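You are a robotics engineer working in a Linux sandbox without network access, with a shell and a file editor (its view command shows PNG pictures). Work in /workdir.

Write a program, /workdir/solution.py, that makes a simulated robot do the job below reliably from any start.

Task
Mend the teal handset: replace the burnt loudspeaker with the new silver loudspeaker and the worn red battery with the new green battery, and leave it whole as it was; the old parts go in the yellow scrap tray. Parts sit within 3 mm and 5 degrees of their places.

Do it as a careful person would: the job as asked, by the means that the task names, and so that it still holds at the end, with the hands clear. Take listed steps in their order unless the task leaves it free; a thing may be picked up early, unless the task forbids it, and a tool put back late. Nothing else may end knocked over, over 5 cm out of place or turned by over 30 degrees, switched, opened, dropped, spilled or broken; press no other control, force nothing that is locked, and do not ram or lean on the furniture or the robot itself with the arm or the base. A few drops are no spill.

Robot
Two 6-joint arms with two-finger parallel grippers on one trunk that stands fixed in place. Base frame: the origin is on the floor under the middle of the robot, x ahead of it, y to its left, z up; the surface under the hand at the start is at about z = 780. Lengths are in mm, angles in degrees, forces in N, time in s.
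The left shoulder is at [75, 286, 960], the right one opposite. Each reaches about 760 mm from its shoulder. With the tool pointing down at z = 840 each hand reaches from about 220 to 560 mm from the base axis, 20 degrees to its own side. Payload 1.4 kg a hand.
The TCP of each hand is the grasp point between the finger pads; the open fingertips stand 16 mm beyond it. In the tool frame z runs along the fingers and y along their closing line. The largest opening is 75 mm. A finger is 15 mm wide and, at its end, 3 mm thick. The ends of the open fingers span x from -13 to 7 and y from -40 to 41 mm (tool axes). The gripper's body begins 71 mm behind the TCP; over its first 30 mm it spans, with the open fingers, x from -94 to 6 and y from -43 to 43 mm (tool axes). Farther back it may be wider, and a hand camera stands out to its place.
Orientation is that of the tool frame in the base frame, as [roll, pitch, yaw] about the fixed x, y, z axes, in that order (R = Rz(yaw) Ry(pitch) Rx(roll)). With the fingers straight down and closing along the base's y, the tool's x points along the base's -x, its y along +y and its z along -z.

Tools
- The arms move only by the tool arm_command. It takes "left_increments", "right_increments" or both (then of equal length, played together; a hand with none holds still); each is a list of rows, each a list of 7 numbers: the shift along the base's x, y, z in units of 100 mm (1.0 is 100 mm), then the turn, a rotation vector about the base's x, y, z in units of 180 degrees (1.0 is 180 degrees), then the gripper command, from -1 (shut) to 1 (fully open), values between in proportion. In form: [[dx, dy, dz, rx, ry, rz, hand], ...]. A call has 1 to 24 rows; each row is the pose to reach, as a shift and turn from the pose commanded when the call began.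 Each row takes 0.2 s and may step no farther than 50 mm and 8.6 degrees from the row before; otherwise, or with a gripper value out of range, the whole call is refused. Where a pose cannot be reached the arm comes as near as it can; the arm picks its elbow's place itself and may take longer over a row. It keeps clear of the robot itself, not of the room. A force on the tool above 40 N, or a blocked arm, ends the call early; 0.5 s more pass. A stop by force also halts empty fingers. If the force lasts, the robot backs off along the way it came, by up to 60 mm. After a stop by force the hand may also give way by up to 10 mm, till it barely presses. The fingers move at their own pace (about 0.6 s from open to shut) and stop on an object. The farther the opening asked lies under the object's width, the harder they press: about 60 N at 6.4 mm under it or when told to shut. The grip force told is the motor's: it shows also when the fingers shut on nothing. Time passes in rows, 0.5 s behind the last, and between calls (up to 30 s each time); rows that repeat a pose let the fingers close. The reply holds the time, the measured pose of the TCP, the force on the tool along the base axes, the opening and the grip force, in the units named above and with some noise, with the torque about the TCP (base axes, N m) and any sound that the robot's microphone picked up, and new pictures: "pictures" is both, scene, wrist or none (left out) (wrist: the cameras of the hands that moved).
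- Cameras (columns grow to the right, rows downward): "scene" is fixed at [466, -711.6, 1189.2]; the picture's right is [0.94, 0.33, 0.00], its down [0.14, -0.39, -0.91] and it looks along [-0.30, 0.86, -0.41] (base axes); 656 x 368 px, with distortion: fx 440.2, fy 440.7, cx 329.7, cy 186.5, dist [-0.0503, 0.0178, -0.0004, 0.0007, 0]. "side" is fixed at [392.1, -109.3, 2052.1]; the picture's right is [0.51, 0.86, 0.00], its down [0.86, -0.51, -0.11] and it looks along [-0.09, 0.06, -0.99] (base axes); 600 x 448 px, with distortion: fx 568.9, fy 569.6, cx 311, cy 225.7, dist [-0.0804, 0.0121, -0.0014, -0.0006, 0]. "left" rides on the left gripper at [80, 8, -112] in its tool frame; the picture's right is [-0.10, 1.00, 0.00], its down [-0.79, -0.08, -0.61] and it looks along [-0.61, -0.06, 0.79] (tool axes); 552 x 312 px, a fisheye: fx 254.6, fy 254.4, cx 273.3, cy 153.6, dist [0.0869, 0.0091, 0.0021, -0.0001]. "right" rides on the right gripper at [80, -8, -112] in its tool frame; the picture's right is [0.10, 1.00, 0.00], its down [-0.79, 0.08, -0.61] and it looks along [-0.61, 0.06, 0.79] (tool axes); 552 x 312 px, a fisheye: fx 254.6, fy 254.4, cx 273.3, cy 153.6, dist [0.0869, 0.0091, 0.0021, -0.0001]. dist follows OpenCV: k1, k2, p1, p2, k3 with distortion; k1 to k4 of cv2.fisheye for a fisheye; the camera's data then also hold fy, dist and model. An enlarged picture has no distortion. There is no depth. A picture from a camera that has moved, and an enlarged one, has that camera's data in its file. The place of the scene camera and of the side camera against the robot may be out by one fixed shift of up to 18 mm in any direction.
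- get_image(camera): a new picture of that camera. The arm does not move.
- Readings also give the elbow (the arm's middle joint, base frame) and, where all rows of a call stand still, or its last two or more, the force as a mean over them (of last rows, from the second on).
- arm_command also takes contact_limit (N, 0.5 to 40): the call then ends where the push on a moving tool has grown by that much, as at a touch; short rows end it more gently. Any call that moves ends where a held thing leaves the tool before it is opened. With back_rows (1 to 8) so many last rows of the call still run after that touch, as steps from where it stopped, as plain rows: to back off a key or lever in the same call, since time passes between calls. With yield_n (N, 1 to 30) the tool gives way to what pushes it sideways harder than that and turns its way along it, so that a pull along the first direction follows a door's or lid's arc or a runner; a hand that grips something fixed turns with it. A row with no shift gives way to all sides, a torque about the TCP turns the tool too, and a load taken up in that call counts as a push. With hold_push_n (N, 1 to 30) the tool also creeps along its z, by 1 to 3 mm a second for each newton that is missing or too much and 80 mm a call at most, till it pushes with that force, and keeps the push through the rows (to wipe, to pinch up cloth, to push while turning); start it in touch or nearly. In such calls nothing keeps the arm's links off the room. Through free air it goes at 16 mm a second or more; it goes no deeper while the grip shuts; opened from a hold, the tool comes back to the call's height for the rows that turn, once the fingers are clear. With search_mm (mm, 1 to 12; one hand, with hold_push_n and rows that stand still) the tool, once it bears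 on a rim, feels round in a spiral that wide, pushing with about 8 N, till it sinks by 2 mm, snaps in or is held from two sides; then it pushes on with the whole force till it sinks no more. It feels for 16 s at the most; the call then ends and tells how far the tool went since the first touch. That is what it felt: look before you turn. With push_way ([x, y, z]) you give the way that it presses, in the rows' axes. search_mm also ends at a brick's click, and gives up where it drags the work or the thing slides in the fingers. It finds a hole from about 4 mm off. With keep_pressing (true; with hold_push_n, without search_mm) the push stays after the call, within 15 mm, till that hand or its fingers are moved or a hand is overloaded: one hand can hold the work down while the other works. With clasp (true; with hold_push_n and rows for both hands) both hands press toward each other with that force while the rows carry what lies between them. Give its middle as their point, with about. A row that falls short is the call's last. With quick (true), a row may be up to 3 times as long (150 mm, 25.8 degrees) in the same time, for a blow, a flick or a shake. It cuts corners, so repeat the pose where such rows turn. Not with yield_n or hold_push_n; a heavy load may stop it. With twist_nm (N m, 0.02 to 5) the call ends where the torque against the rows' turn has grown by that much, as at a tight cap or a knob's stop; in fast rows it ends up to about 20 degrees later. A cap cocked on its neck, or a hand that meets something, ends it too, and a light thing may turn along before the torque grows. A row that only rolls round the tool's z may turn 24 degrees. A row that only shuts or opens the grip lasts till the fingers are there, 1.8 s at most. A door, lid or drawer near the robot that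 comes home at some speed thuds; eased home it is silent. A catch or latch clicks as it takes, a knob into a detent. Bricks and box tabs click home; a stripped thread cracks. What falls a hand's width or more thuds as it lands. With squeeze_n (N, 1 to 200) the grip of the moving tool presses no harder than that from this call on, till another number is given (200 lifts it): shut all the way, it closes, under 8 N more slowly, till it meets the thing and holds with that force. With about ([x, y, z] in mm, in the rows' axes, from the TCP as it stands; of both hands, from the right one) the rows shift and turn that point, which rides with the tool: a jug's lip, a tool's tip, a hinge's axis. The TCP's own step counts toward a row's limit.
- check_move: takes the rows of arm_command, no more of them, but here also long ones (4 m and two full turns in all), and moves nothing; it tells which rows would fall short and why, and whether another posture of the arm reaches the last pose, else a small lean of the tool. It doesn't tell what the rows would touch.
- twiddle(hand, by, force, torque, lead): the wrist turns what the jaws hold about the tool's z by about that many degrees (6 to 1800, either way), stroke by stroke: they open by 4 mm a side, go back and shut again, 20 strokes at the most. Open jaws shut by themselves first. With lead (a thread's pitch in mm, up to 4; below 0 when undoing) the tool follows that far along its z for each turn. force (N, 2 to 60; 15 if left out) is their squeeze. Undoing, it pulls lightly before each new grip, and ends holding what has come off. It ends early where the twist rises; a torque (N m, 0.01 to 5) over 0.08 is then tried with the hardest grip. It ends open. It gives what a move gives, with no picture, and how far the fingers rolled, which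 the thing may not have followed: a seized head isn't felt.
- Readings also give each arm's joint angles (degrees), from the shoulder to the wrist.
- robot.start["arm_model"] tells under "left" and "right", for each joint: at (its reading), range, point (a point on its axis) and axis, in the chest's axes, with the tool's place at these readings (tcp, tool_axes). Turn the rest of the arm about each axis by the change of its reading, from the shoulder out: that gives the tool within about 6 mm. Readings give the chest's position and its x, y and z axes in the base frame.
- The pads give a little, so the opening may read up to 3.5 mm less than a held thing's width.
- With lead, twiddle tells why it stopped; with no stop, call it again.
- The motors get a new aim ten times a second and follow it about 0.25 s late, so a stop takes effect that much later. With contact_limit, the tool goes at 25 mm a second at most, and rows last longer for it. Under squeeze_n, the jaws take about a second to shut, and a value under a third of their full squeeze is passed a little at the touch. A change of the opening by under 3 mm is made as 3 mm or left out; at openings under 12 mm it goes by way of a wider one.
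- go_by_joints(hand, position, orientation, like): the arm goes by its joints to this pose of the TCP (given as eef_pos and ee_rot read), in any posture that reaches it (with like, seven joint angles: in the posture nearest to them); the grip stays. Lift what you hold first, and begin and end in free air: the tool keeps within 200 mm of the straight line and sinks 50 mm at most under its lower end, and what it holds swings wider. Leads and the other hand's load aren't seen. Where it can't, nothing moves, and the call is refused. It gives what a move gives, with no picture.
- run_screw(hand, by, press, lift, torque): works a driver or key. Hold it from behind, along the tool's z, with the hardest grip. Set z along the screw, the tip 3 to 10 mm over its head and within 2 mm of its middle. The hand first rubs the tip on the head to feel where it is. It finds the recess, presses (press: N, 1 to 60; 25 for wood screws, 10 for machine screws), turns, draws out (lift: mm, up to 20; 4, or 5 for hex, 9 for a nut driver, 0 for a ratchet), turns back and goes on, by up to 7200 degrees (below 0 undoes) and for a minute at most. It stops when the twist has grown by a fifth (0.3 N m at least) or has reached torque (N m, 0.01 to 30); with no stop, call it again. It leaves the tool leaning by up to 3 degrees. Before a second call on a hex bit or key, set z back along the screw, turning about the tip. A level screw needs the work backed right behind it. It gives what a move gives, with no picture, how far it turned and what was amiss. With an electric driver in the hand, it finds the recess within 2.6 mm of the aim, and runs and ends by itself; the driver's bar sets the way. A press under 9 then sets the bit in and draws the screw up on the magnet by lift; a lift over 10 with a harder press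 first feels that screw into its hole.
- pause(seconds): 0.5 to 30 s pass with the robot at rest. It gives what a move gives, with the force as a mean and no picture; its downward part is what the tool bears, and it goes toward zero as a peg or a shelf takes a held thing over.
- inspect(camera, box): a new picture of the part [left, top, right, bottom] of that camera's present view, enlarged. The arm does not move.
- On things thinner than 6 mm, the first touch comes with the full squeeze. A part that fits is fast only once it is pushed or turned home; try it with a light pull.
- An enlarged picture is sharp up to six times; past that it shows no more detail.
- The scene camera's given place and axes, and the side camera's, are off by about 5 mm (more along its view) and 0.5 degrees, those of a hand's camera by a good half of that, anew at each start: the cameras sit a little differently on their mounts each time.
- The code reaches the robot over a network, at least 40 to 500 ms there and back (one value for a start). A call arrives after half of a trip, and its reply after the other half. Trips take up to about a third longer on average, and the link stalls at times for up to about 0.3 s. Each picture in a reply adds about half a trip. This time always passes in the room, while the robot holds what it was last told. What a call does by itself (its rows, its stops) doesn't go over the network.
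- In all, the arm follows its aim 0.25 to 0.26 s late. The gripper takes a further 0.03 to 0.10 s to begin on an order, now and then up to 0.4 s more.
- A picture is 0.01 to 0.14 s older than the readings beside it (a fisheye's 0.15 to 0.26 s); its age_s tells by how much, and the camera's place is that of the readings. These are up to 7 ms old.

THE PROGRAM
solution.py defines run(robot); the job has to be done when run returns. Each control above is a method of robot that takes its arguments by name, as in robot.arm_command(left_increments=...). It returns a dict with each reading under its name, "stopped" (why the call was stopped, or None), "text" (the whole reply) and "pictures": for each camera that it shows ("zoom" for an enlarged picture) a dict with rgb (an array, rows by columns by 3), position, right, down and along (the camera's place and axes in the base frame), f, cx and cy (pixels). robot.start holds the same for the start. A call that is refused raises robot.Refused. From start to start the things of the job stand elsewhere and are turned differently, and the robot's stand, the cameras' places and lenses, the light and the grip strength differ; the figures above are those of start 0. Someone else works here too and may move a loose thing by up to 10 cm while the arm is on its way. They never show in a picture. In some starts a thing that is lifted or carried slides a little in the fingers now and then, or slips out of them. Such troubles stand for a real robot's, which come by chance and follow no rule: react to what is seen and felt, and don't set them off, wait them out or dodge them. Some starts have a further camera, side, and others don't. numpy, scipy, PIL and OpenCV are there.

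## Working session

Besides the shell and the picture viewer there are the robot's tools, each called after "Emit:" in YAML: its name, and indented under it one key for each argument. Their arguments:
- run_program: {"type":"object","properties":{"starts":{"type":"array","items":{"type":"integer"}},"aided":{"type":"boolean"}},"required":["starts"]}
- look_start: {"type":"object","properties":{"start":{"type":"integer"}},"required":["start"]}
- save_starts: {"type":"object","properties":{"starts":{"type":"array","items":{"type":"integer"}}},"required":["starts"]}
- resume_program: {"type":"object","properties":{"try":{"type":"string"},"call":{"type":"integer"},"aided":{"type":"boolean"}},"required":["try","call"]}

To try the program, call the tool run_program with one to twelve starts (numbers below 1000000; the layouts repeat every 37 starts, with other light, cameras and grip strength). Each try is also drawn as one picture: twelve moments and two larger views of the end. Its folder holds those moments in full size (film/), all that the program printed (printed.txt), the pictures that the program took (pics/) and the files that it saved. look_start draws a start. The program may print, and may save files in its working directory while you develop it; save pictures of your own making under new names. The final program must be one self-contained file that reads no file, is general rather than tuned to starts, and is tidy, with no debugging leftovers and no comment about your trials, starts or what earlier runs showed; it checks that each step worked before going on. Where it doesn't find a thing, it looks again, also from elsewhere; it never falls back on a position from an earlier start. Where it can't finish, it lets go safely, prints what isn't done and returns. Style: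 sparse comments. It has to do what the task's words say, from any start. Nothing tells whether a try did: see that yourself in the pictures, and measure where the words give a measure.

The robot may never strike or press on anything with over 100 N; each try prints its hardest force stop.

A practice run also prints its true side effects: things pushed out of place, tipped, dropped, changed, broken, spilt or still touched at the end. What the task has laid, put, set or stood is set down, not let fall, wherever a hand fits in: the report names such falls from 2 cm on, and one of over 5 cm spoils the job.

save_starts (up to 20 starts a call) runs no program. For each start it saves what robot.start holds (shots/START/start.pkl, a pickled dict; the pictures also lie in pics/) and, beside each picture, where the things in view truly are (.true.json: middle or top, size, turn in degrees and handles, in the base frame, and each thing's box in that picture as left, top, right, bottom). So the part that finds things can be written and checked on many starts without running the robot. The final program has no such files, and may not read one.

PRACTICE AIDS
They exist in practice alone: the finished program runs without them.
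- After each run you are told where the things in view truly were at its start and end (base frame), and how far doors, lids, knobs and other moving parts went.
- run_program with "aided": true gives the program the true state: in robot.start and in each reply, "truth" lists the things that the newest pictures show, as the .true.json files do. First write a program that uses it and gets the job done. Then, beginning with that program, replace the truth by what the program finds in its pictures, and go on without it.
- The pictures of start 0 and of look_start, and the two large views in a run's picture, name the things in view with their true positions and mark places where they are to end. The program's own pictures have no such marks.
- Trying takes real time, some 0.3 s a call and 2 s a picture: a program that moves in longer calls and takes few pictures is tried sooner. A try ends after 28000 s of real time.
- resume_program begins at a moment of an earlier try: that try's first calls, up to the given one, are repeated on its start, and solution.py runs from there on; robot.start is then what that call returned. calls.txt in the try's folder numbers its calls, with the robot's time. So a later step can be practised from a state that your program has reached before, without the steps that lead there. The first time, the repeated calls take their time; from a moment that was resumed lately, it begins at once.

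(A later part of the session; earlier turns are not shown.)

```bash
cd /workdir && cat src/d_job.py
```

```text
# ---------------------------------------------------------------- things

class Thing:
    """Something to be found, and the pose at which it was last seen."""

    def __init__(self, name, edges, solid, mark, ends=1):
        self.name, self.edges, self.solid, self.mark = name, edges, solid, mark
        self.ends = ends  # 2 if the edges tell its ends apart, 0 if it is round
        self.bottom, self.middle = solid[:, 2].min(), (solid.min(0) + solid.max(0)) / 2
        self.grip = (0, 25)
        self.pose = None

    def lying(self, T):
        """The pose flat on the table below this one."""
        x, y, _ = apply(T, self.middle)
        return shift(x, y, TABLE - self.bottom) @ turn(z=yaw_of(T)) @ shift(*-self.middle[:2])

    def away(self, start, end):
        """Shift of its middle and turn from one pose to another, in the axes of the first."""
        return np.r_[apply(inv(start) @ end, self.middle) - self.middle, rotvec(inv(start) @ end)]


class Part(Thing):
    """`width` is the opening read in the grip, `entry` the height above its seat at which it starts to go in."""

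    def __init__(self, name, edges, solid, mark, ends, grip, width, spread, squeeze, entry, lean, press=None):
        super().__init__(name, edges, solid, mark, ends)
        self.grip, self.width, self.spread, self.squeeze = grip, width, spread, squeeze
        self.entry, self.lean, self.press = entry, lean, press


def battery(colour):
    return Part(f'{colour} battery', battery_edges(colour), BATTERY_SOLID, Mark(colour, 42, 61, (0, -9, 29)), ends=2,
                grip=(-9, 25), width=41, spread=52, squeeze=60, entry=8, lean=20)


def speaker(name, edges, colour):
    return Part(f'{name} loudspeaker', edges, SPEAKER_SOLID, Mark(colour, 12.3, 12.3, (0, 42, 23)), ends=0,
                grip=(42, 20.3), width=18.7, spread=32, squeeze=30, entry=2.4, lean=10)


# ---------------------------------------------------------------- the job

Plan = namedtuple('Plan', 'lean yaw hand goal')
TRIES = 8
FREE_SPOTS = ((-105, 200), (-105, 60), (-105, -50), (-5, 335), (-105, 340))


class Job:
    def __init__(self, robot):
        self.robot = robot
        self.hands = [Hand(robot, 'left'), Hand(robot, 'right')]
        self.cover = Part('cover', COVER, COVER_SOLID, Mark('teal', 55, 127, (0, 0, 33)), ends=2,
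                          grip=(12, 26), width=54, spread=66, squeeze=60, entry=7, lean=30, press=33)
        self.frame = Part('inner frame', FRAME + WELL, FRAME_SOLID, Mark('light', 41, 60, (0, -9, 23)), ends=2,
                          grip=(12, 25.8), width=48.6, spread=64, squeeze=60, entry=2, lean=30, press=23)
        self.red, self.green = battery('red'), battery('green')
        self.burnt, self.silver = speaker('burnt', BURNT, 'red'), speaker('silver', SILVER, 'gold')
        self.parts = [self.cover, self.frame, self.red, self.green, self.burnt, self.silver]
        self.tray = Thing('scrap tray', TRAY, TRAY_SOLID, Mark('gold', 100, 130, (0, 0, 18)))
        self.tray.grip = (15, 25)
        self.handset = Thing('handset', CLOSED, HOLDER_SOLID, self.cover.mark)
        self.inside = [self.burnt, self.frame, self.red, self.cover]
        self.block = None

    def other(self, hand):
        return self.hands[hand is self.hands[0]]

    def loose(self):
        return [part for part in self.parts if part not in self.inside and part.pose is not None]

    def set_inside(self, parts):
        """Note what the handset holds, from the bottom up, and so what it looks like."""
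        self.inside, handset = parts, self.handset
        if self.cover in parts:
            handset.edges, handset.mark = CLOSED, self.cover.mark
        elif self.frame in parts:
            handset.edges = FRAMED + (WELL if parts[-1] is self.frame else parts[-1].edges)
            handset.mark = parts[-1].mark
        else:
            handset.edges, handset.mark = BARE + (parts[-1].edges if parts else []), Mark('teal', 54, 126, (0, 0, 21))

    # ------------------------------------------------------------ seeing

    def see(self, hand, thing, guess):
        """The pose of a thing that is near the guess, or None."""
        view = hand.look(apply(guess, thing.solid))
        self.other(hand).hide_in(view)
        if thing not in self.parts:
            for part in self.loose():
                if (abs(apply(inv(guess) @ part.pose, part.middle)[:2]) < (60, 100)).all():
                    view.hidden.append(apply(inv(view.camera) @ part.pose, part.solid))
        yaws = (-6, -3, 0, 3, 6) if thing.ends else (0,)
        found = match(view, thing.edges, guess, yaws)
        if found.share < 0.85 and thing.ends == 2 and thing is not hand.load:
            reverse = shift(*thing.mark.middle) @ turn(z=180) @ shift(*np.negative(thing.mark.middle))
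            found = max(found, match(view, thing.edges, guess @ reverse, yaws), key=merit)
        height = apply(found.pose, thing.solid)[:, 2].min() - TABLE
        if found.share > 0.72 and found.count > 25 and -20 < height < CARRY + 25:
            return found.pose
        return None

    def hints(self, views, thing, near, reach):
        """Poses that the colours in the pictures suggest for a thing, turned as little as may be."""
        found = [patch for view in views for patch in patches(view, thing.mark, apply(near, thing.mark.middle), reach)[:3]]
        for _, T in sorted(found, key=lambda patch: patch[0]):
            angle = (yaw_of(T) - yaw_of(near) + 90) % 180 - 90 if thing.ends else 0
            yield shift(*T[:3, 3]) @ turn(z=yaw_of(near) + angle) @ shift(*np.negative(thing.mark.middle))

    def spot(self, hand, thing, near):
        """Look for a thing from where the hand is, and note its pose."""
        seen = self.see(hand, thing, near)
        if seen is None:
            hints = self.hints([hand.look_around()], thing, levelled(near), 170)
            seen = next((T for T in (self.see(hand, thing, hint) for hint in hints) if T is not None), None)
        if seen is not None:
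            thing.pose = seen
        return seen is not None

    def places(self, thing):
        """Where to look for a thing, the likeliest place first."""
        pictures = self.robot.start['pictures']
        if thing.pose is None:
            centre = shift(430, 0) if self.handset.pose is None else self.handset.pose
            near, reach = thing.lying(centre @ shift(*-thing.middle)), 300
            yield from self.hints([View(picture) for picture in pictures.values()], thing, near, reach)
        else:
            near, reach = levelled(thing.pose), 160
            yield thing.pose
        views = [View(self.robot.get_image(camera=name)['pictures'][name]) for name in ('side', 'scene') if name in pictures]
        yield from self.hints(views, thing, near, reach)
        for angle in np.radians((90, 270, 180, 0, 135, 225, 45, 315)):
            yield shift(0.65 * reach * np.cos(angle), 0.65 * reach * np.sin(angle)) @ near

    def go_over(self, hand, thing, place):
        """Bring an empty hand to where its camera has a good view of a place, if it reaches that far."""
        above = shift(*apply(place, (0, thing.grip[0], 0))[:2], TABLE + 55) @ turn(z=np.clip(yaw_of(place), -35, 35))
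        for yaw, most in ((0, 24), (45, 40)):
            lean = hand.lean_for([above], 0, 0, yaw, most, spare=3)
            if lean is not None:
                self.other(hand).rest()
                hand.grip = 1.0
                hand.travel(above @ hand.grasp(0, 0, lean, yaw) @ shift(z=-30))
                return True
        return False

    def handiest(self, thing, place):
        """The hands, the one that works most upright at a place first."""
        leans = {hand: hand.lean_for([place], *thing.grip) for hand in self.hands}
        return sorted(self.hands, key=lambda hand: (90 if leans[hand] is None else leans[hand]) + 5 * hand.resting)

    def find(self, thing, hands=None):
        """Find a thing with the first of the hands that gets there, and return that hand."""
        tried = []
        for place in self.places(thing):
            at = apply(place, thing.middle)
            if all(norm(at - other) > 40 for other in tried):
                tried.append(at)
                hand = next((hand for hand in hands or self.handiest(thing, place) if self.go_over(hand, thing, place)), None)
                if hand and self.spot(hand, thing, place):
                    return hand
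        raise Trouble(f'the {thing.name} was not found')

    def follow(self, hand, thing):
        """Measure a thing again that should be where it was."""
        seen = self.see(hand, thing, thing.pose)
        if seen is None or norm(thing.away(thing.pose, seen)) > 18:
            raise Trouble(f'the {thing.name} is not where it was')
        thing.pose = seen
        if thing is hand.load:
            hand.held = inv(seen) @ hand.pose

    def misfit(self, hand, part):
        """How far a part is from its seat in the handset."""
        self.follow(hand, part)
        self.follow(hand, self.handset)
        return part.away(self.handset.pose, part.pose)

    # ------------------------------------------------------------ getting ready

    def calibrate(self, hand):
        """Learn a hand's errors from the closed handset, which lies level."""
        known = self.handset.pose
        self.find(self.handset, [hand])
        self.go_over(hand, self.handset, self.handset.pose)
        self.follow(hand, self.handset)
        seen = self.handset.pose
        agrees = known is not None and norm(self.handset.away(seen, known)) < 35
        seen = hand.straighten(seen, yaw_of(known if agrees else seen))
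        true = self.handset.pose = self.handset.lying(known if agrees else seen)
        hand.offset = shift(*difference(seen, true)[:3]) @ hand.offset
        for yaw, most in ((0, 24), (45, 44)):
            lean = hand.lean_for([true], -33 + 20 * hand.sign, 40, yaw, most)
            if lean is not None:
                return hand.find_tips((true @ hand.grasp(0, 0, lean, yaw))[:3, :3], apply(true, (0, -33, 33)))
        raise Trouble(f'the {hand.side} hand does not reach the handset')

    def find_spares(self):
        self.find(self.green)
        self.block = apply(self.green.pose, BLOCK_SOLID)
        self.silver.pose = self.green.pose @ shift(y=6.8)

    # ------------------------------------------------------------ taking and laying

    def free_spots(self, part):
        """Poses for a part on the table, clear of the other things."""
        others = [thing for thing in self.loose() + [self.tray, self.handset] if thing is not part]
        taken = [self.block] + [apply(thing.pose, thing.solid) for thing in others]
        spots = [part.lying(shift(x, y) @ self.handset.pose @ shift(*-part.middle)) for x, y in FREE_SPOTS]
        return [spot for spot in spots if not any(overlap(apply(spot, part.solid), solid) for solid in taken)]

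    def plan(self, part, start, goals):
        """How a part is moved most upright to one of the goals, or None."""
        plans = [Plan(hand.lean_for([start, goal], *part.grip, yaw), yaw, hand, goal)
                 for goal in goals for hand in self.hands for yaw in ((0,) if part.ends else (0, 30))]
        plans = [plan for plan in plans if plan.lean is not None]
        return min(plans, key=lambda plan: max(plan.lean, part.lean - 16) + plan.yaw / 10, default=None)

    def fetch(self, part, goals):
        """Take a part with a hand that can bring it to one of the goals, by way of the table if that is better."""
        start = self.handset.pose if part in self.inside else part.pose
        plan = self.plan(part, start, goals)
        if plan is None or plan.lean > part.lean:
            relays = [(self.plan(part, start, [spot]), self.plan(part, spot, goals)) for spot in self.free_spots(part)]
            first, second = min(filter(all, relays), key=lambda legs: legs[0].lean + legs[1].lean, default=(None, None))
            if first and (plan is None or (first if part in self.inside else second).lean < plan.lean - 6):
                self.take(part, first, deeper=2 * (part is self.silver))
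                self.lay(first.hand, first.goal)
                plan = second
        if plan is None:
            self.find(self.handset if part in self.inside else part)
            raise Trouble(f'the {part.name} is out of reach')
        self.take(part, plan)
        return plan.hand, plan.goal

    def take(self, part, plan, deeper=0):
        hand, thing = plan.hand, self.handset if part in self.inside else part
        expected = thing.pose
        if self.find(thing, [hand, self.other(hand)]) is not hand or norm(thing.away(expected, thing.pose)[:2]) > 30:
            raise Trouble(f'the {thing.name} has been moved')
        hand.grip = part.spread / 37.5 - 1
        self.reach(hand, thing, hand.grasp(part.grip[0], part.grip[1] - deeper, plan.lean, plan.yaw))
        hand.close_on(part)
        part.pose, hand.held = thing.pose, inv(thing.pose) @ hand.pose
        self.set_inside([other for other in self.inside if other is not part])
        if part.press and norm(part.away(self.handset.pose, part.pose)[:2]) < 25:
            self.pull_off(hand)
        hand.rise()
        self.follow(hand, part)

    def reach(self, hand, thing, grasp):
        """Bring the fingers down round a thing, looking again at each height."""
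        stages = [(30, 6, 15), (11, 3, 4), (0, 2.5, 0.8)]
        for _ in range(10):
            height, aside, below = stages[0]
            hand.move(thing.pose @ shift(z=height) @ grasp, step=4 + height, rest=1)
            self.follow(hand, thing)
            miss = (inv(thing.pose) @ hand.pose)[:3, 3] - grasp[:3, 3]
            if norm(miss[:2]) < aside and abs(miss[2] - height) < below:
                stages.pop(0)
                if not stages:
                    return
            elif height < 30 and norm(miss[:2]) > 7:
                break
        raise Trouble(f'the fingers did not get round the {thing.name}')

    def hold_down(self, hand, force):
        """Press the holder onto the table with shut fingers, coming in low under the other arm."""
        at = self.handset.pose[:3, 3]
        room = np.clip(min((norm((at - hand.chest - hand.points[0])[:2]) - 395) / 90, (at[0] - 345) / 70), 0, 1)
        bearing = turn(z=-hand.sign * (18 + 22 * room))
        press = shift(-35, -10 * hand.sign, 12) @ bearing @ turn(y=-42 - 13 * room) @ hand.grasp(0, 0, 0)
        hand.grip = -1.0
        hand.travel(self.handset.pose @ press @ shift(z=-75))
        seen = self.see(hand, self.handset, self.handset.pose)
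        if seen is None:
            raise Trouble('the holder was not made out')
        hand.move(seen @ shift(z=14) @ press @ shift(z=-10))
        hand.move(seen @ shift(z=4) @ press, step=6)
        if norm((inv(seen) @ hand.pose - press)[:2, 3]) < 6:
            hand.push(np.array([0, 0, -8.0]), force, 8)
            hand.push((seen @ bearing)[:3, :3] @ (-2.7, 0, -5.4), force, 70)
        if hand.force[2] < force / 2:
            raise Trouble('the holder could not be held down')

    def pull_off(self, hand):
        """Pull a part off its catches; the other hand helps where the holder's weight is not enough."""
        hand.stuck = True
        if not hand.pull(11):
            helper = self.other(hand)
            self.hold_down(helper, 16)
            if not hand.pull(36):
                raise Trouble(f'the {hand.load.name} did not come off')
            self.stand_back(helper)

    def stand_back(self, helper):
        helper.ease()
        helper.move(shift(z=8) @ helper.pose @ shift(z=-70), step=20)
        helper.rest()

    def lay(self, hand, place):
        hand.travel(place @ hand.held)
        hand.move(shift(z=10) @ place @ hand.held, step=10)
        hand.touch_down()
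        hand.release()

    def carry_over(self, hand, thing, place):
        """Carry the load over a place on a thing, and measure both."""
        for _ in range(3):
            expected = thing.pose
            hand.travel(expected @ place @ hand.held)
            self.follow(hand, hand.load)
            if not self.spot(hand, thing, expected):
                break
            if norm(thing.away(expected, thing.pose)[:2]) < 15:
                return
        raise Trouble(f'the {thing.name} is not where it was')

    def let_go(self):
        """Get both hands free and clear of the work, with what they held set down."""
        for hand in self.hands:
            if hand.pose[2, 2] > -0.8 and not hand.load and hand.grip < 0:
                self.stand_back(hand)
        for hand in self.hands:
            hand.ease()
            if hand.stuck:
                hand.release()
            elif hand.load:
                part = hand.load
                spots = [spot for spot in self.free_spots(part) if hand.reaches(spot @ hand.held)] or [part.lying(part.pose)]
                self.lay(hand, min(spots, key=lambda spot: norm(part.away(part.pose, spot)[:2])))
            hand.rise()

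    # ------------------------------------------------------------ steps

    def park(self, part):
        self.lay(*self.fetch(part, self.free_spots(part)))

    def in_tray(self, part):
        self.find(part, [self.find(self.tray)])
        x, y, z = apply(inv(self.tray.pose) @ part.pose, part.middle)
        return abs(x) < 40 and abs(y) < 55 and z < 18

    def discard(self, part, y):
        if part not in self.inside and self.in_tray(part):
            return
        place = shift(0, y, 4 - part.bottom) @ shift(*-part.middle[:2])
        hand, _ = self.fetch(part, [self.tray.pose @ place])
        self.carry_over(hand, self.tray, place)
        self.lay(hand, self.tray.pose @ place)
        if not self.in_tray(part):
            raise Trouble(f'the {part.name} is not in the tray')

    def install(self, part):
        if norm(part.away(self.handset.pose, part.pose)[:2]) > 8 or not self.entered(self.find(part), part):
            hand, _ = self.fetch(part, [self.handset.pose])
            self.carry_over(hand, self.handset, np.eye(4))
            self.insert(hand, part)
            hand.release()
        self.seat(part)
        self.set_inside(self.inside + [part])

    def entered(self, hand, part):
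        miss = self.misfit(hand, part)
        return norm(miss[:2]) < 1.6 and miss[2] < part.entry - 0.4 and norm(miss[3:]) < (3 if part.ends else 8)

    def insert(self, hand, part):
        """Line the part up over its seat, feel it in and take it down."""
        for _ in range(3):
            hover = part.entry + 2.5
            for height in (hover + 6, hover, hover, hover, hover):
                hand.move(self.handset.pose @ shift(z=height) @ hand.held, step=4, rest=1)
                miss = self.misfit(hand, part)
                if height == hover and (abs(miss[:2]) < 0.7).all():
                    break
            hand.nudge(self.handset.pose[:3, :3] @ (0, 0, part.entry - 4.5 - miss[2]), 5)
            if not self.entered(hand, part):
                hand.play(spiral(3.5))
                if not self.entered(hand, part):
                    hand.nudge((0, 0, 10), 4)
                    continue
            hand.nudge((0, 0, -max(0, part.entry - 2)), 4)
            return
        raise Trouble(f'the {part.name} did not go in')

    def seat(self, part):
        """Check that a part lies in its seat, and press it home if it snaps in."""
        hand = self.find(part)
        if not self.entered(hand, part):
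            raise Trouble(f'the {part.name} does not lie in its seat')
        snapped = False
        for y in (0, 0, 20, -30) if part.press else ():
            lean = hand.lean_for([self.handset.pose], y, part.press)
            hand.grip = -1.0
            for height in (15, 2):
                hand.move(self.handset.pose @ hand.grasp(y, part.press + 1 + height, lean), step=height + 5)
            snapped = hand.push(self.handset.pose[:3, :3] @ (0, 0, -3), 45, 60)
            hand.ease()
            hand.rise()
            if snapped:
                break
        if part.press:
            self.find(part, [hand])
        miss = self.misfit(hand, part)
        if norm(miss[:2]) > 2 or miss[2] > (0.5 if part.press and not snapped else 1.5):
            raise Trouble(f'the {part.name} is not home')

    def persist(self, step, *arguments):
        """Do a step, starting it afresh from what is seen whenever it goes wrong."""
        for attempt in range(TRIES):
            try:
                if attempt:
                    self.let_go()
                return step(*arguments)
            except Trouble as trouble:
                print(f'Trying again: {trouble}.')
        raise Trouble(f'it failed {TRIES} times')

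    def steps(self):
        left, right = self.hands
        return [
            ('look at the handset with the right hand', self.calibrate, right),
            ('find the spare parts', self.find_spares),
            ('look at the handset with the left hand', self.calibrate, left),
            ('find the scrap tray', self.find, self.tray),
            ('take the cover off', self.park, self.cover),
            ('scrap the red battery', self.discard, self.red, -15),
            ('take the inner frame off', self.park, self.frame),
            ('scrap the burnt loudspeaker', self.discard, self.burnt, 38),
            ('fit the silver loudspeaker', self.install, self.silver),
            ('fit the inner frame', self.install, self.frame),
            ('fit the green battery', self.install, self.green),
            ('fit the cover', self.install, self.cover),
        ]


def overlap(a, b, gap=6):
    return (a.min(0) < b.max(0) + gap)[:2].all() and (b.min(0) < a.max(0) + gap)[:2].all()


def spiral(radius, count=22, turns=2.5):
    """Rows that wind outwards and come back to the middle."""
    share = np.arange(1, count + 1) / count
    reach = radius * np.minimum(1, np.minimum(2 * share, 8 * (1 - share)))
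    angle = 2 * np.pi * turns * share
    return [np.r_[r * np.cos(a), r * np.sin(a), 0, 0, 0, 0] for r, a in zip(reach, angle)] + [STILL] * 2


def run(robot):
    job = Job(robot)
    steps = job.steps()
    try:
        while steps:
            job.persist(*steps[0][1:])
            steps.pop(0)
        print('The handset is mended and the old parts are in the scrap tray.')
    except Trouble as trouble:
        print(f'Stopped, as {trouble}. Not done: ' + '; '.join(step[0] for step in steps) + '.')
    job.let_go()
    for hand in job.hands:
        hand.rest()
```

```bash
cd /workdir && cat dev/debug.py; cat b.sh pre.sh x.sh /tmp/sub.py; ls runs | tail -20
```

```text
# ======== development only
import pickle, sys, time, builtins, traceback, os
np.set_printoptions(precision=2, suppress=True, linewidth=190)
LOG=open('log.txt','w') if __name__!='__main__' else sys.stdout
def log(*a,**k): builtins.print(*a,file=LOG,flush=True)
def print(*a): builtins.print(*a); log('PRINT',*a)
SHOTS=[]; CALLS=[0]; LAST={}; TRUTH={}; ALL=[0]; JOB=[None]
def overlay(view,model,P,name):
    T=inv(view.camera)@P; im=cv2.resize(view.rgb[...,::-1],None,fx=1.5,fy=1.5)
    for e in model:
        pts,u,n=visible(view,T,e)
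        if not len(pts): continue
        q,ok=strongest(view,e,u,n,2); ok&=norm(q-u,axis=1)<1.3
        for a,g in zip(u,ok): cv2.circle(im,tuple(((a+.5)*1.5*8-4).astype(int)),10,(0,255,0) if g else (0,0,255),-1,cv2.LINE_AA,3)
    cv2.imwrite(name,im,[cv2.IMWRITE_JPEG_QUALITY,85])
_match=match
def match(view,model,guess,yaws=(-6,-3,0,3,6)):
    r=_match(view,model,guess,yaws); view.fits=getattr(view,'fits',[])+[(guess,r)]
    c=np.concatenate([e.points for e in model]).mean(0); d=inv(guess)@r.pose
    if hasattr(view,'n') and JOB[0]:
        log('      see v%d c%d %s %s %.2f %d'%(view.n,CALLS[0],view.side[0],LAST.get('thing'),r.share,r.count),'at',apply(r.pose,c)-[0,0,780],rotvec(r.pose),'moved',apply(d,c)-c)
        view.thing=LAST.get('thing'); view.inside=[p.name for p in JOB[0].inside]
        if r.share<.88 or ALL[0]: overlay(view,model,r.pose,'v%03d%s.jpg'%(view.n,'r'*(len(view.fits)-1)))
    return r
_fit=fit
def fit(view,model,guess,radii=(12,6,3,2),stiff=.5):
    r=_fit(view,model,guess,radii,stiff)
    if stiff==100 and hasattr(view,'n'): log('      tips v%d %.2f'%(view.n,r.share),(inv(guess)@r.pose)[:3,3]); overlay(view,model,r.pose,'v%03d.jpg'%view.n)
    return r
_view=Hand.view
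def view(self,p):
    v=_view(self,p); v.n=len(SHOTS); v.side=self.side; v.pose=self.pose; v.opening=self.opening; v.call=CALLS[0]; v.truth=dict(TRUTH); SHOTS.append(v); return v
Hand.view=view
_see=Job.see
def see(self,hand,thing,*g): LAST['thing']=thing.name.replace(' ','_'); return _see(self,hand,thing,*g)
Job.see=see
_misfit=Job.misfit
def misfit(self,hand,part):
    m=_misfit(self,hand,part); log('    misfit',part.name,m,'F',hand.force,'held' if hand.load else '',hand.held[:3,3] if hand.load else ''); return m
Job.misfit=misfit
def wrap(cls,name):
    f=getattr(cls,name)
    def g(self,*a,**k):
        log('  *',name,'c%d'%CALLS[0],*[getattr(x,'name',getattr(x,'side',x if isinstance(x,(int,float)) else '%s lean %d yaw %d'%(x.hand.side,x.lean,x.yaw) if isinstance(x,Plan) else '')) for x in ((self,) if cls is Hand else ())+a])
        return f(self,*a,**k)
    setattr(cls,name,g)
for n in ('calibrate','find','take','pull_off','hold_down','lay','insert','seat','let_go','park','discard','install','carry_over'): wrap(Job,n)
_ft=Hand.find_tips
def find_tips(self,*a): log('    correct',self.side,'bend',rotvec(self.bend),'offset',self.offset[:3,3]); _ft(self,*a)
Hand.find_tips=find_tips
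_persist=Job.persist
def persist(self,step,*a):
    state={'call':CALLS[0],'hands':[{k:v for k,v in h.__dict__.items() if k not in ('robot','eye')} for h in self.hands],'poses':[t.pose for t in self.parts+[self.tray,self.handset]],'inside':[self.parts.index(p) for p in self.inside],'block':self.block}
    STATES.append(state); log('STEP',len(STATES)-1,'call',CALLS[0]); return _persist(self,step,*a)
Job.persist=persist; STATES=[]
class Spy:
    def __init__(s,robot): s._r=robot; s.start=robot.start; s.Refused=robot.Refused; s.note(robot.start)
    def note(s,r):
        for t in r.get('truth') or []:
            if 'centre' in t: TRUTH[t['name']]=t
    def __getattr__(s,k):
        f=getattr(s._r,k)
        def g(**kw):
            r=f(**kw); CALLS[0]+=1; s.note(r)
            if k=='arm_command':
                side='left' if 'left_increments' in kw else 'right'; rows=kw[side+'_increments']
                extra=[l[:260] for l in r['text'].split('\n') if not l.startswith(('left_','right_','chest','t:','stops so far','truth')) and 'joints allow' not in l and l.strip()]
                extra=[l.replace("the force on the tool changed by as much as was asked; the commanded pose now lies on the row's line, as far along as the tool got",'touch') for l in extra]
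                log('        c%d %s t%.0f n%d'%(CALLS[0],side[0],r['t'],len(rows)),np.round(np.array(rows[-1][:3])*100,1),'->',np.array(r[side+'_eef_pos'])-[0,0,780],'F',np.array(r[side+'_wrist_force']),'op',r[side+'_opening'],'q%.0f/%.0f'%tuple(r[side+'_joint angles'][3:5]),*[' > '+l for l in extra])
            return r
        return g
def dump():
    out=[]
    for v in SHOTS:
        d={k:x for k,x in v.__dict__.items() if k not in ('channels','rgb','fits')}; d['png']=cv2.imencode('.jpg',v.rgb,[cv2.IMWRITE_JPEG_QUALITY,97])[1]; d['fits']=[(g,tuple(r)) for g,r in getattr(v,'fits',[])]; out.append(d)
    pickle.dump(out,open('shots.pkl','wb')); pickle.dump(STATES,open('states.pkl','wb'))
def loadshots(run):
    out=[]
    for d in pickle.load(open(run+'/shots.pkl','rb')):
        v=View.__new__(View); v.__dict__.update(d); v.channels={}
        if 'png' in d: v.rgb=cv2.imdecode(d['png'],1)
        out.append(v)
    return out
RESUME=None; STOP=None; HELP=False
_pull=Hand.pull
def pull(self,force): return False if HELP and force<20 else _pull(self,force)
Hand.pull=pull
_init=Job.__init__
def init(self,robot):
    JOB[0]=self
    if RESUME:
        now=robot.start; robot.start=pickle.load(open('/workdir/shots/%d/start.pkl'%int(RESUME[0].split('start')[1]),'rb'))
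    _init(self,robot)
    if RESUME:
        STATES.extend(pickle.load(open('/workdir/runs/%s/states.pkl'%RESUME[0],'rb'))[:RESUME[1]+1]); st=STATES.pop(); CALLS[0]=st['call']
        for h,d in zip(self.hands,st['hands']): h.__dict__.update(d); h.read(now)
        for t,p in zip(self.parts+[self.tray,self.handset],st['poses']): t.pose=p
        self.set_inside([self.parts[i] for i in st['inside']]); self.block=st['block']
Job.__init__=init
_steps=Job.steps
def steps(self): return _steps(self)[RESUME[1] if RESUME else 0:STOP]
Job.steps=steps
_run=run
def run(robot):
    t=time.time()
    try: _run(Spy(robot))
    except Exception: log(traceback.format_exc()); builtins.print(traceback.format_exc()[-600:])
    finally: log('real time',time.time()-t,'calls',CALLS[0],'pictures',len(SHOTS)); dump()
#!/bin/bash
# ./b.sh ['python statements']  : development build
cd /workdir; cat src/*.py dev/debug.py > solution.py; echo "$1" >> solution.py; python3 -m py_compile solution.py
#!/bin/bash
# context before each PRINT Trying: pre.sh run n
grep -n -B${2:-6} "PRINT Trying" runs/$1/log.txt | cut -c1-${3:-215}
#!/bin/bash
cd /workdir; cat src/*.py dev/debug.py $1 > /tmp/x_$$.py; shift; python3 /tmp/x_$$.py "$@"
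def sub(f,a,b,n=1):
    s=open(f).read(); assert s.count(a)>=1,(f,a); open(f,'w').write(s.replace(a,b) if n==0 else s.replace(a,b,n))
def between(f,a,b,new):
    s=open(f).read(); i=s.index(a); j=s.index(b,i); open(f,'w').write(s[:i]+new+s[j:])
A,B,C,D=['/workdir/src/%s.py'%n for n in ('a_core','b_models','c_hand','d_job')]
G='/workdir/dev/debug.py'
032_start1
033_start0
034_start0
035_start0
036_start0
037_start1
037_start2
037_start3
037_start4
037_start5
037_start6
038_start2
039_start2
040_start2
041_start1
041_start13
041_start2
041_start22
041_start8
041_start9
```

```bash
cd /workdir && for s in 2 8 9; do echo "=== $s"; ./pre.sh 041_start$s 7 200; done; grep -c -E "leant|out of reach" runs/041_*/log.txt
```

```text
=== 2
25-      see v8 c18 l handset 0.96 372 at [465.28 -23.54  27.97] [-3.99 -4.39  0.66] moved [ 0.39 -8.18  7.14]
26-        c19 l t21 n2 [  8.  -22.6  -1.2] -> [465.4 -13.3  98.6] F [-1.1  0.6 -0.4] op 74.9 q46/67
27-      see v9 c20 l handset 0.98 343 at [464.82 -23.14  25.68] [-4.12 -4.01  0.99] moved [-0.63  0.56 -2.22]
28-    correct left bend [4.72 4.23 1.7 ] offset [10.87 10.43 -1.66]
29-        c21 l t22 n1 [ -7.8 -13.8 -24.1] -> [457.6 -27.5  73.4] F [ 5.8 -3.2 -0.4] op 74.9 q52/60
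30-        c22 l t23 n2 [0. 0. 0.] -> [458.  -27.8  75.5] F [-1.3  0.4  0.2] op 24.0 q53/59
31-      tips v10 0.52 [-2.56 -0.86  3.09]
32:PRINT Trying again: the left fingertips were not made out.
--
37-        c25 l t25 n1 [ 0.2 14.4 14.9] -> [459.1 -13.  106.1] F [-2.   1.6 -0.7] op 74.6 q52/63
38-      see v11 c26 l handset 0.99 334 at [455.86   4.97  20.97] [ 0.39  0.24 -1.95] moved [-2.2   1.3   0.13]
39-      see v12 c27 l handset 0.97 337 at [455.85   4.94  20.96] [ 0.38  0.25 -1.95] moved [-0.01 -0.03 -0.01]
40-    correct left bend [4.53 3.84 1.97] offset [12.21 10.6  -2.01]
41-        c28 l t26 n1 [ -2.6 -13.7 -30.5] -> [455.3 -26.9  76.7] F [-0.1 -1.1  1.3] op 74.6 q54/59
42-        c29 l t28 n2 [0. 0. 0.] -> [455.2 -26.6  75.9] F [ 0.9 -0.5  0.1] op 24.0 q54/59
43-      tips v13 0.57 [-2.48 -1.08  3.05]
44:PRINT Trying again: the left fingertips were not made out.
--
165-      see v46 c128 l handset 0.89 295 at [455.64  -2.34  18.48] [ 0.21  0.14 -1.93] moved [-0.26 -1.28  0.51]
166-        c129 l t123 n2 [-0.3 -1.4  0.7] -> [457.3  -7.3  48.5] F [-2.4  3.1 -0.2] op 64.1 q55/59
167-      see v47 c130 l handset 0.87 292 at [454.83  -2.36  17.88] [ 0.29  0.27 -2.01] moved [-0.81 -0.05 -0.6 ]
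168-        c131 l t124 n2 [-1.  -0.2 -1. ] -> [455.6  -7.8  46.5] F [ 2.5 -1.1  0.6] op 64.1 q55/59
169-      see v48 c132 l handset 0.89 298 at [454.82  -2.3   18.35] [ 0.28  0.25 -2.  ] moved [-0.01  0.06  0.47]
170-        c133 l t125 n2 [0.1 0.1 0.6] -> [455.6  -7.8  46.5] F [ 1.9 -0.6  0.9] op 64.1 q55/59
171-      see v49 c134 l handset 0.89 296 at [454.87  -2.26  18.33] [ 0.29  0.24 -1.99] moved [ 0.04  0.04 -0.02]
172:PRINT Trying again: the fingers did not get round the handset.
--
329-  * take c257 inner frame left lean 4 yaw 0
330-  * find c257 inner frame 
331-        c258 l t254 n4 [-104.9   25.3   -0.4] -> [349.7  53.5 106.9] F [ 2.8 -2.8 -0.2] op 74.9 q91/56
332-      see v91 c259 l inner_frame 0.99 199 at [347.16  55.87   5.88] [ 0.04  0.45 -1.67] moved [-3.54  1.37 -0.11]
333-        c260 l t255 n3 [ -2.7   1.6 -50.2] -> [348.5  54.9  58. ] F [-0.2  0.4  1. ] op 65.0 q101/42
334-      see v92 c261 l inner_frame 0.05 9 at [361.32  76.45  22.6 ] [0.52 0.63 3.  ] moved [13.42 20.99 16.8 ]
335-      see v92 c261 l inner_frame 0.14 28 at [335.75  44.47  -6.36] [  2.68   0.78 172.37] moved [  8.42   4.41 -12.32]
336:PRINT Trying again: the inner frame is not where it was.
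--
339-  * install c262 inner frame
340-  * take c262 inner frame left lean 4 yaw 0
341-  * find c262 inner frame 
342-        c263 l t258 n1 [-1.6 -0.  15. ] -> [347.5  54.4 106.8] F [-2.1  0.7 -1. ] op 74.9 q93/54
343-      see v93 c264 l inner_frame 0.11 21 at [332.71  37.51 -22.15] [-1.59  0.15 -1.21] moved [-13.68 -18.8  -28.13]
344-      see v93 c264 l inner_frame 0.21 39 at [329.79  48.33  14.53] [  -1.6     0.73 -178.55] moved [14.65  0.7   8.51]
345-      see v95 c266 l inner_frame 0.89 169 at [328.25 -14.57   5.12] [ 0.04  0.98 -1.09] moved [-0.58 -2.5  -0.78]
346:PRINT Trying again: the inner frame has been moved.
=== 8
24-      see v6 c16 l handset 0.99 350 at [507.06  57.44  17.32] [-1.41  2.25 -2.58] moved [-5.46  0.47 -3.52]
25-        c17 l t23 n1 [-5.1 -0.7 -0.2] -> [506.4  66.7 100.4] F [ 3.1 -1.2  0.3] op 74.9 q44/72
26-      see v7 c18 l handset 0.99 347 at [508.8   57.31  19.16] [-1.44  2.11 -2.67] moved [ 1.67 -0.1   1.91]
27-    correct left bend [-3.32  1.56 -3.72] offset [-8.59 -6.48  2.76]
28-        c19 l t24 n1 [  5.5  -4.2 -31.6] -> [511.8  61.9  69.8] F [0.3 0.5 1.1] op 74.9 q49/66
29-        c20 l t25 n2 [0. 0. 0.] -> [510.7  61.7  68.5] F [ 0.7  0.  -0.5] op 24.1 q50/66
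30-      tips v8 0.55 [ 6.37 -0.12 -2.74]
31:PRINT Trying again: the left fingertips were not made out.
--
244-  * take c192 silver loudspeaker left lean 8 yaw 0
245-  * find c192 silver loudspeaker 
246-        c193 r t219 n11 [-149.2 -322.6  102.8] -> [ 261.2 -319.1  188.4] F [1.  0.5 0.1] op 32.0 q121/74
247-        c194 l t222 n11 [ 143.7 -316.1  -84.4] -> [407.    1.7  96.1] F [ 4.2 -4.3  0.5] op 74.5 q50/77
248-      see v54 c195 l silver_loudspeaker 1.00 56 at [402.9    7.22   7.01] [0.26 0.45 1.09] moved [-1.37  4.27  0.61]
249-        c196 l t224 n3 [ -1.6   2.5 -49. ] -> [404.    2.5  45.4] F [-2.9  2.   0.4] op 59.8 q67/59
250-      see v55 c197 l silver_loudspeaker 0.00 0 at [404.51   6.45   7.  ] [0.26 0.45 1.09] moved [ 1.6 -0.8  0. ]
251:PRINT Trying again: the silver loudspeaker is not where it was.
--
253-        c198 l t225 n2 [-0.2 -0.7 35.2] -> [403.8   2.3  79.9] F [-3.7  3.4 -1.4] op 31.7 q62/66
254-  * install c198 silver loudspeaker
255-  * take c198 silver loudspeaker left lean 8 yaw 0
256-  * find c198 silver loudspeaker 
257-        c199 l t226 n1 [-0.1  1.9 14.2] -> [404.9   3.8  96.5] F [ 0.2 -0.3  0.9] op 74.5 q48/79
258-      see v56 c200 l silver_loudspeaker 0.00 0 at [402.13   5.6    7.01] [0.26 0.45 1.09] moved [-0.8 -1.6  0. ]
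259-      see v58 c202 l silver_loudspeaker 1.00 56 at [388.26 -65.7    4.98] [0.92 0.41 1.09] moved [ 0.22 -1.93 -1.84]
260:PRINT Trying again: the silver loudspeaker has been moved.
=== 9
235-  * seat c181 silver loudspeaker
236-  * find c181 silver loudspeaker
237-        c182 l t192 n1 [ 2.5 -2.9 15.4] -> [359.9 143.4  98.8] F [ 1.4 -1.3  0.7] op 74.4 q99/59
238-      see v62 c183 l silver_loudspeaker 1.00 56 at [349.17 145.36  20.66] [ 6.35  0.17 -3.83] moved [ 0.93 -0.48 -2.02]
239-      see v63 c184 l silver_loudspeaker 1.00 56 at [349.26 145.92  22.16] [ 7.85  0.2  -3.83] moved [0.04 0.73 1.43]
240-      see v64 c185 l handset 0.95 588 at [346.78 103.3   17.29] [-0.27 -0.08 -3.35] moved [1.03 0.62 0.37]
241-    misfit silver loudspeaker [-0.03  1.3  -0.52  8.1   0.51 -0.49] F [ 1.4 -1.3  0.7]  
242:PRINT Trying again: the silver loudspeaker does not lie in its seat.
runs/041_start1/log.txt:0
runs/041_start13/log.txt:0
runs/041_start2/log.txt:0
runs/041_start22/log.txt:48
runs/041_start8/log.txt:0
runs/041_start9/log.txt:1
```

```bash
cd /workdir && grep -n "STEP\|PRINT\|\* " runs/041_start22/log.txt | tail -32; ./pre.sh 041_start22 22 200 | head -60
```

```text
303:  * find c236 inner frame
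319:  * find c250 inner frame 
325:STEP 10 call 254
326:  * install c254 green battery
327:  * take c254 green battery right lean 0 yaw 0
328:  * find c254 green battery 
344:  * carry_over c269 right handset 
348:  * insert c272 right green battery
364:  * seat c284 green battery
365:  * find c284 green battery
374:STEP 11 call 290
375:  * install c290 cover
376:  * take c290 cover right lean 2 yaw 0
377:  * find c290 cover 
401:PRINT Trying again: the fingers did not get round the cover.
402:  * let_go c313
403:  * install c313 cover
404:  * take c313 cover right lean 2 yaw 0
405:  * find c313 cover 
429:PRINT Trying again: the fingers did not get round the cover.
430:  * let_go c336
431:  * install c336 cover
432:  * take c336 cover right lean 2 yaw 0
433:  * find c336 cover 
457:PRINT Trying again: the fingers did not get round the cover.
458:  * let_go c359
459:  * install c359 cover
460:  * take c359 cover right lean 2 yaw 0
461:  * find c359 cover 
485:PRINT Trying again: the fingers did not get round the cover.
486:PRINT Stopped, as it failed 4 times. Not done: fit the cover.
487:  * let_go c382
379-        c292 r t309 n1 [-2.2  8.8 -0.1] -> [305.5 109.  102.1] F [1.3 3.5 0.4] op 75.1 q45/74  > right hand out of reach, approached as far as the arm can: row 1 (row 1: the arm would meet the oth
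380-      see v117 c293 r cover 1.00 202 at [294.57 116.45   6.71] [ 1.84  0.45 -0.38] moved [-5.72  4.97  6.35]
381-        c294 r t310 n3 [ -6.9  13.3 -51.5] -> [304.9 107.3 100.5] F [ 1.5  2.9 -0.2] op 66.0 q45/73  > right hand out of reach, approached as far as the arm can: row 1 (row 1: the arm would meet t
382-      see v118 c295 r cover 1.00 203 at [295.08 116.6    7.16] [ 1.91  0.42 -0.3 ] moved [0.51 0.17 0.45]
383-        c296 r t311 n3 [ -5.8  15.1 -49.4] -> [304.9 107.3 100.4] F [2.3 2.2 0.9] op 66.0 q45/73  > right hand out of reach, approached as far as the arm can: row 1 (row 1: the arm would meet the 
384-      see v119 c297 r cover 1.00 203 at [295.11 116.62   7.11] [ 1.9   0.39 -0.3 ] moved [ 0.02  0.02 -0.05]
385-        c298 r t312 n3 [ -5.8  15.1 -49.4] -> [304.9 107.3 100.5] F [0.4 1.7 0. ] op 66.0 q45/73  > right hand out of reach, approached as far as the arm can: row 1 (row 1: the arm would meet the 
386-      see v120 c299 r cover 1.00 203 at [295.16 116.67   6.93] [ 1.87  0.36 -0.31] moved [ 0.05  0.04 -0.18]
387-        c300 r t313 n3 [ -5.8  15.2 -49.7] -> [304.9 107.3 100.5] F [1.7 2.7 0. ] op 66.0 q45/73  > right hand out of reach, approached as far as the arm can: row 1 (row 1: the arm would meet the 
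388-      see v121 c301 r cover 1.00 203 at [295.13 116.65   7.01] [ 1.88  0.41 -0.3 ] moved [-0.03 -0.02  0.08]
389-        c302 r t314 n3 [ -5.8  15.2 -49.6] -> [304.9 107.3 100.5] F [1.1 3.  0.3] op 66.0 q45/73  > right hand out of reach, approached as far as the arm can: row 1 (row 1: the arm would meet the 
390-      see v122 c303 r cover 1.00 203 at [295.18 116.68   6.99] [ 1.86  0.4  -0.31] moved [ 0.05  0.03 -0.02]
391-        c304 r t316 n3 [ -5.8  15.2 -49.6] -> [304.9 107.3 100.5] F [0.8 3.2 0.2] op 66.0 q45/73  > right hand out of reach, approached as far as the arm can: row 1 (row 1: the arm would meet the 
392-      see v123 c305 r cover 1.00 203 at [295.18 116.69   6.93] [ 1.88  0.37 -0.31] moved [ 0.    0.01 -0.06]
393-        c306 r t316 n3 [ -5.8  15.2 -49.7] -> [304.9 107.3 100.6] F [1.4 1.8 0.1] op 66.0 q45/73  > right hand out of reach, approached as far as the arm can: row 1 (row 1: the arm would meet the 
394-      see v124 c307 r cover 1.00 203 at [295.16 116.68   7.02] [ 1.88  0.41 -0.29] moved [-0.02 -0.01  0.08]
395-        c308 r t318 n3 [ -5.8  15.2 -49.7] -> [304.9 107.3 100.6] F [1.4 2.  0.2] op 66.0 q46/73  > right hand out of reach, approached as far as the arm can: row 1 (row 1: the arm would meet the 
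396-      see v125 c309 r cover 1.00 203 at [295.18 116.71   6.89] [ 1.86  0.39 -0.3 ] moved [ 0.03  0.03 -0.13]
397-        c310 r t319 n3 [ -5.8  15.2 -49.8] -> [304.9 107.3 100.6] F [1.2 2.1 0.5] op 66.0 q46/73  > right hand out of reach, approached as far as the arm can: row 1 (row 1: the arm would meet the 
398-      see v126 c311 r cover 1.00 203 at [295.17 116.68   6.95] [ 1.88  0.42 -0.3 ] moved [-0.01 -0.03  0.06]
399-        c312 r t320 n3 [ -5.7  15.2 -49.8] -> [304.9 107.3 100.6] F [0.5 2.1 0.2] op 66.0 q46/73  > right hand out of reach, approached as far as the arm can: row 1 (row 1: the arm would meet the 
400-      see v127 c313 r cover 1.00 203 at [295.17 116.68   7.02] [ 1.88  0.42 -0.3 ] moved [0.   0.01 0.07]
401:PRINT Trying again: the fingers did not get round the cover.
--
407-        c315 r t322 n1 [-7.2 12.5 -0.8] -> [305.9 108.8 102.6] F [-1.2 -2.9 -0.1] op 75.1 q44/74  > right hand out of reach, approached as far as the arm can: row 1 (row 1: the arm would meet the 
408-      see v128 c316 r cover 1.00 202 at [294.63 116.32   6.47] [ 1.87  0.47 -0.31] moved [-0.53 -0.38 -0.54]
409-        c317 r t324 n3 [ -7.3  13.3 -52.2] -> [305.6 108.5 102.3] F [-1.4 -2.1 -0.2] op 66.0 q45/74  > right hand out of reach, approached as far as the arm can: row 1 (row 1: the arm would meet t
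410-      see v129 c318 r cover 1.00 202 at [294.66 116.37   6.51] [ 1.85  0.47 -0.3 ] moved [0.03 0.05 0.03]
411-        c319 r t325 n3 [ -6.9  13.7 -51.9] -> [305.7 108.5 102.3] F [-0.4 -2.1 -0.2] op 66.0 q45/74  > right hand out of reach, approached as far as the arm can: row 1 (row 1: the arm would meet t
412-      see v130 c320 r cover 1.00 202 at [294.69 116.36   6.44] [ 1.83  0.43 -0.31] moved [ 0.03 -0.01 -0.07]
413-        c321 r t326 n3 [ -7.   13.7 -52. ] -> [305.7 108.5 102.3] F [-0.5 -2.6 -0.3] op 66.0 q45/74  > right hand out of reach, approached as far as the arm can: row 1 (row 1: the arm would meet t
414-      see v131 c322 r cover 1.00 202 at [294.66 116.37   6.52] [ 1.85  0.48 -0.31] moved [-0.03  0.01  0.08]
415-        c323 r t327 n3 [ -7.   13.7 -51.9] -> [305.7 108.5 102.3] F [-0.7 -1.7  0. ] op 66.0 q45/74  > right hand out of reach, approached as far as the arm can: row 1 (row 1: the arm would meet t
416-      see v132 c324 r cover 1.00 202 at [294.67 116.36   6.34] [ 1.84  0.45 -0.32] moved [ 0.01 -0.01 -0.17]
417-        c325 r t328 n3 [ -7.   13.7 -52.1] -> [305.7 108.5 102.2] F [-1.2 -2.2 -0.2] op 66.0 q45/74  > right hand out of reach, approached as far as the arm can: row 1 (row 1: the arm would meet t
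418-      see v133 c326 r cover 1.00 202 at [294.65 116.32   6.46] [ 1.86  0.45 -0.31] moved [-0.02 -0.03  0.12]
419-        c327 r t329 n3 [ -7.   13.7 -51.8] -> [305.7 108.5 102.2] F [-0.8 -1.3 -0.5] op 66.0 q45/74  > right hand out of reach, approached as far as the arm can: row 1 (row 1: the arm would meet t
420-      see v134 c328 r cover 1.00 202 at [294.66 116.33   6.37] [ 1.85  0.44 -0.31] moved [ 0.01 -0.   -0.09]
421-        c329 r t330 n3 [ -7.   13.7 -51.9] -> [305.7 108.5 102.2] F [-0.3 -1.2 -0.2] op 66.0 q45/74  > right hand out of reach, approached as far as the arm can: row 1 (row 1: the arm would meet t
422-      see v135 c330 r cover 1.00 202 at [294.65 116.32   6.47] [ 1.85  0.46 -0.31] moved [-0.02 -0.    0.1 ]
423-        c331 r t331 n3 [ -7.   13.7 -51.8] -> [305.7 108.5 102.2] F [-0.5 -2.8  0. ] op 66.0 q45/74  > right hand out of reach, approached as far as the arm can: row 1 (row 1: the arm would meet t
424-      see v136 c332 r cover 1.00 202 at [294.66 116.32   6.39] [ 1.84  0.44 -0.31] moved [ 0.01 -0.   -0.08]
425-        c333 r t332 n3 [ -7.   13.7 -51.9] -> [305.7 108.5 102.2] F [-0.7 -1.1 -0.5] op 66.0 q45/74  > right hand out of reach, approached as far as the arm can: row 1 (row 1: the arm would meet t
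426-      see v137 c334 r cover 1.00 202 at [294.64 116.31   6.5 ] [ 1.86  0.44 -0.31] moved [-0.02 -0.01  0.11]
427-        c335 r t333 n3 [ -7.1  13.6 -51.8] -> [305.7 108.5 102.2] F [-0.4 -0.1 -0.5] op 66.0 q45/74  > right hand out of reach, approached as far as the arm can: row 1 (row 1: the arm would meet t
428-      see v138 c336 r cover 1.00 202 at [294.65 116.32   6.42] [ 1.84  0.44 -0.32] moved [ 0.02  0.01 -0.08]
429:PRINT Trying again: the fingers did not get round the cover.
--
435-        c338 r t335 n1 [-7.5 12.4  0.1] -> [305.6 108.4 101.4] F [0.9 1.5 1.5] op 75.1 q45/73  > right hand out of reach, approached as far as the arm can: row 1 (row 1: the arm would meet the oth
436-      see v139 c339 r cover 1.00 203 at [294.75 116.74   6.93] [ 1.9   0.43 -0.3 ] moved [0.09 0.44 0.5 ]
437-        c340 r t337 n3 [ -6.9  14.1 -50.6] -> [305.6 108.4 101.4] F [-0.5  0.9  0.1] op 66.0 q45/73  > right hand out of reach, approached as far as the arm can: row 1 (row 1: the arm would meet t
438-      see v140 c341 r cover 1.00 203 at [294.78 116.71   6.72] [ 1.88  0.44 -0.31] moved [ 0.04 -0.03 -0.2 ]
439-        c342 r t338 n3 [ -6.8  14.1 -50.8] -> [305.6 108.4 101.4] F [-0.4  0.8 -0.1] op 66.0 q45/73  > right hand out of reach, approached as far as the arm can: row 1 (row 1: the arm would meet t
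440-      see v141 c343 r cover 1.00 203 at [294.78 116.7    6.76] [ 1.89  0.45 -0.3 ] moved [-0.01 -0.01  0.04]
441-        c344 r t339 n3 [ -6.8  14.1 -50.7] -> [305.6 108.4 101.4] F [ 0.6 -0.8 -0.4] op 66.0 q45/73  > right hand out of reach, approached as far as the arm can: row 1 (row 1: the arm would meet t
442-      see v142 c345 r cover 1.00 203 at [294.78 116.7    6.76] [ 1.89  0.44 -0.31] moved [ 0.   -0.01 -0.  ]
443-        c346 r t340 n3 [ -6.8  14.1 -50.7] -> [305.6 108.4 101.4] F [-0.1  0.2  0. ] op 66.0 q45/73  > right hand out of reach, approached as far as the arm can: row 1 (row 1: the arm would meet t
444-      see v143 c347 r cover 1.00 203 at [294.79 116.69   6.76] [ 1.89  0.44 -0.31] moved [ 0.01 -0.01  0.  ]
445-        c348 r t341 n3 [ -6.8  14.1 -50.7] -> [305.6 108.4 101.4] F [ 0.3 -0.7 -0.4] op 66.0 q45/73  > right hand out of reach, approached as far as the arm can: row 1 (row 1: the arm would meet t
446-      see v144 c349 r cover 1.00 203 at [294.79 116.71   6.73] [ 1.87  0.43 -0.31] moved [ 0.    0.02 -0.03]
```

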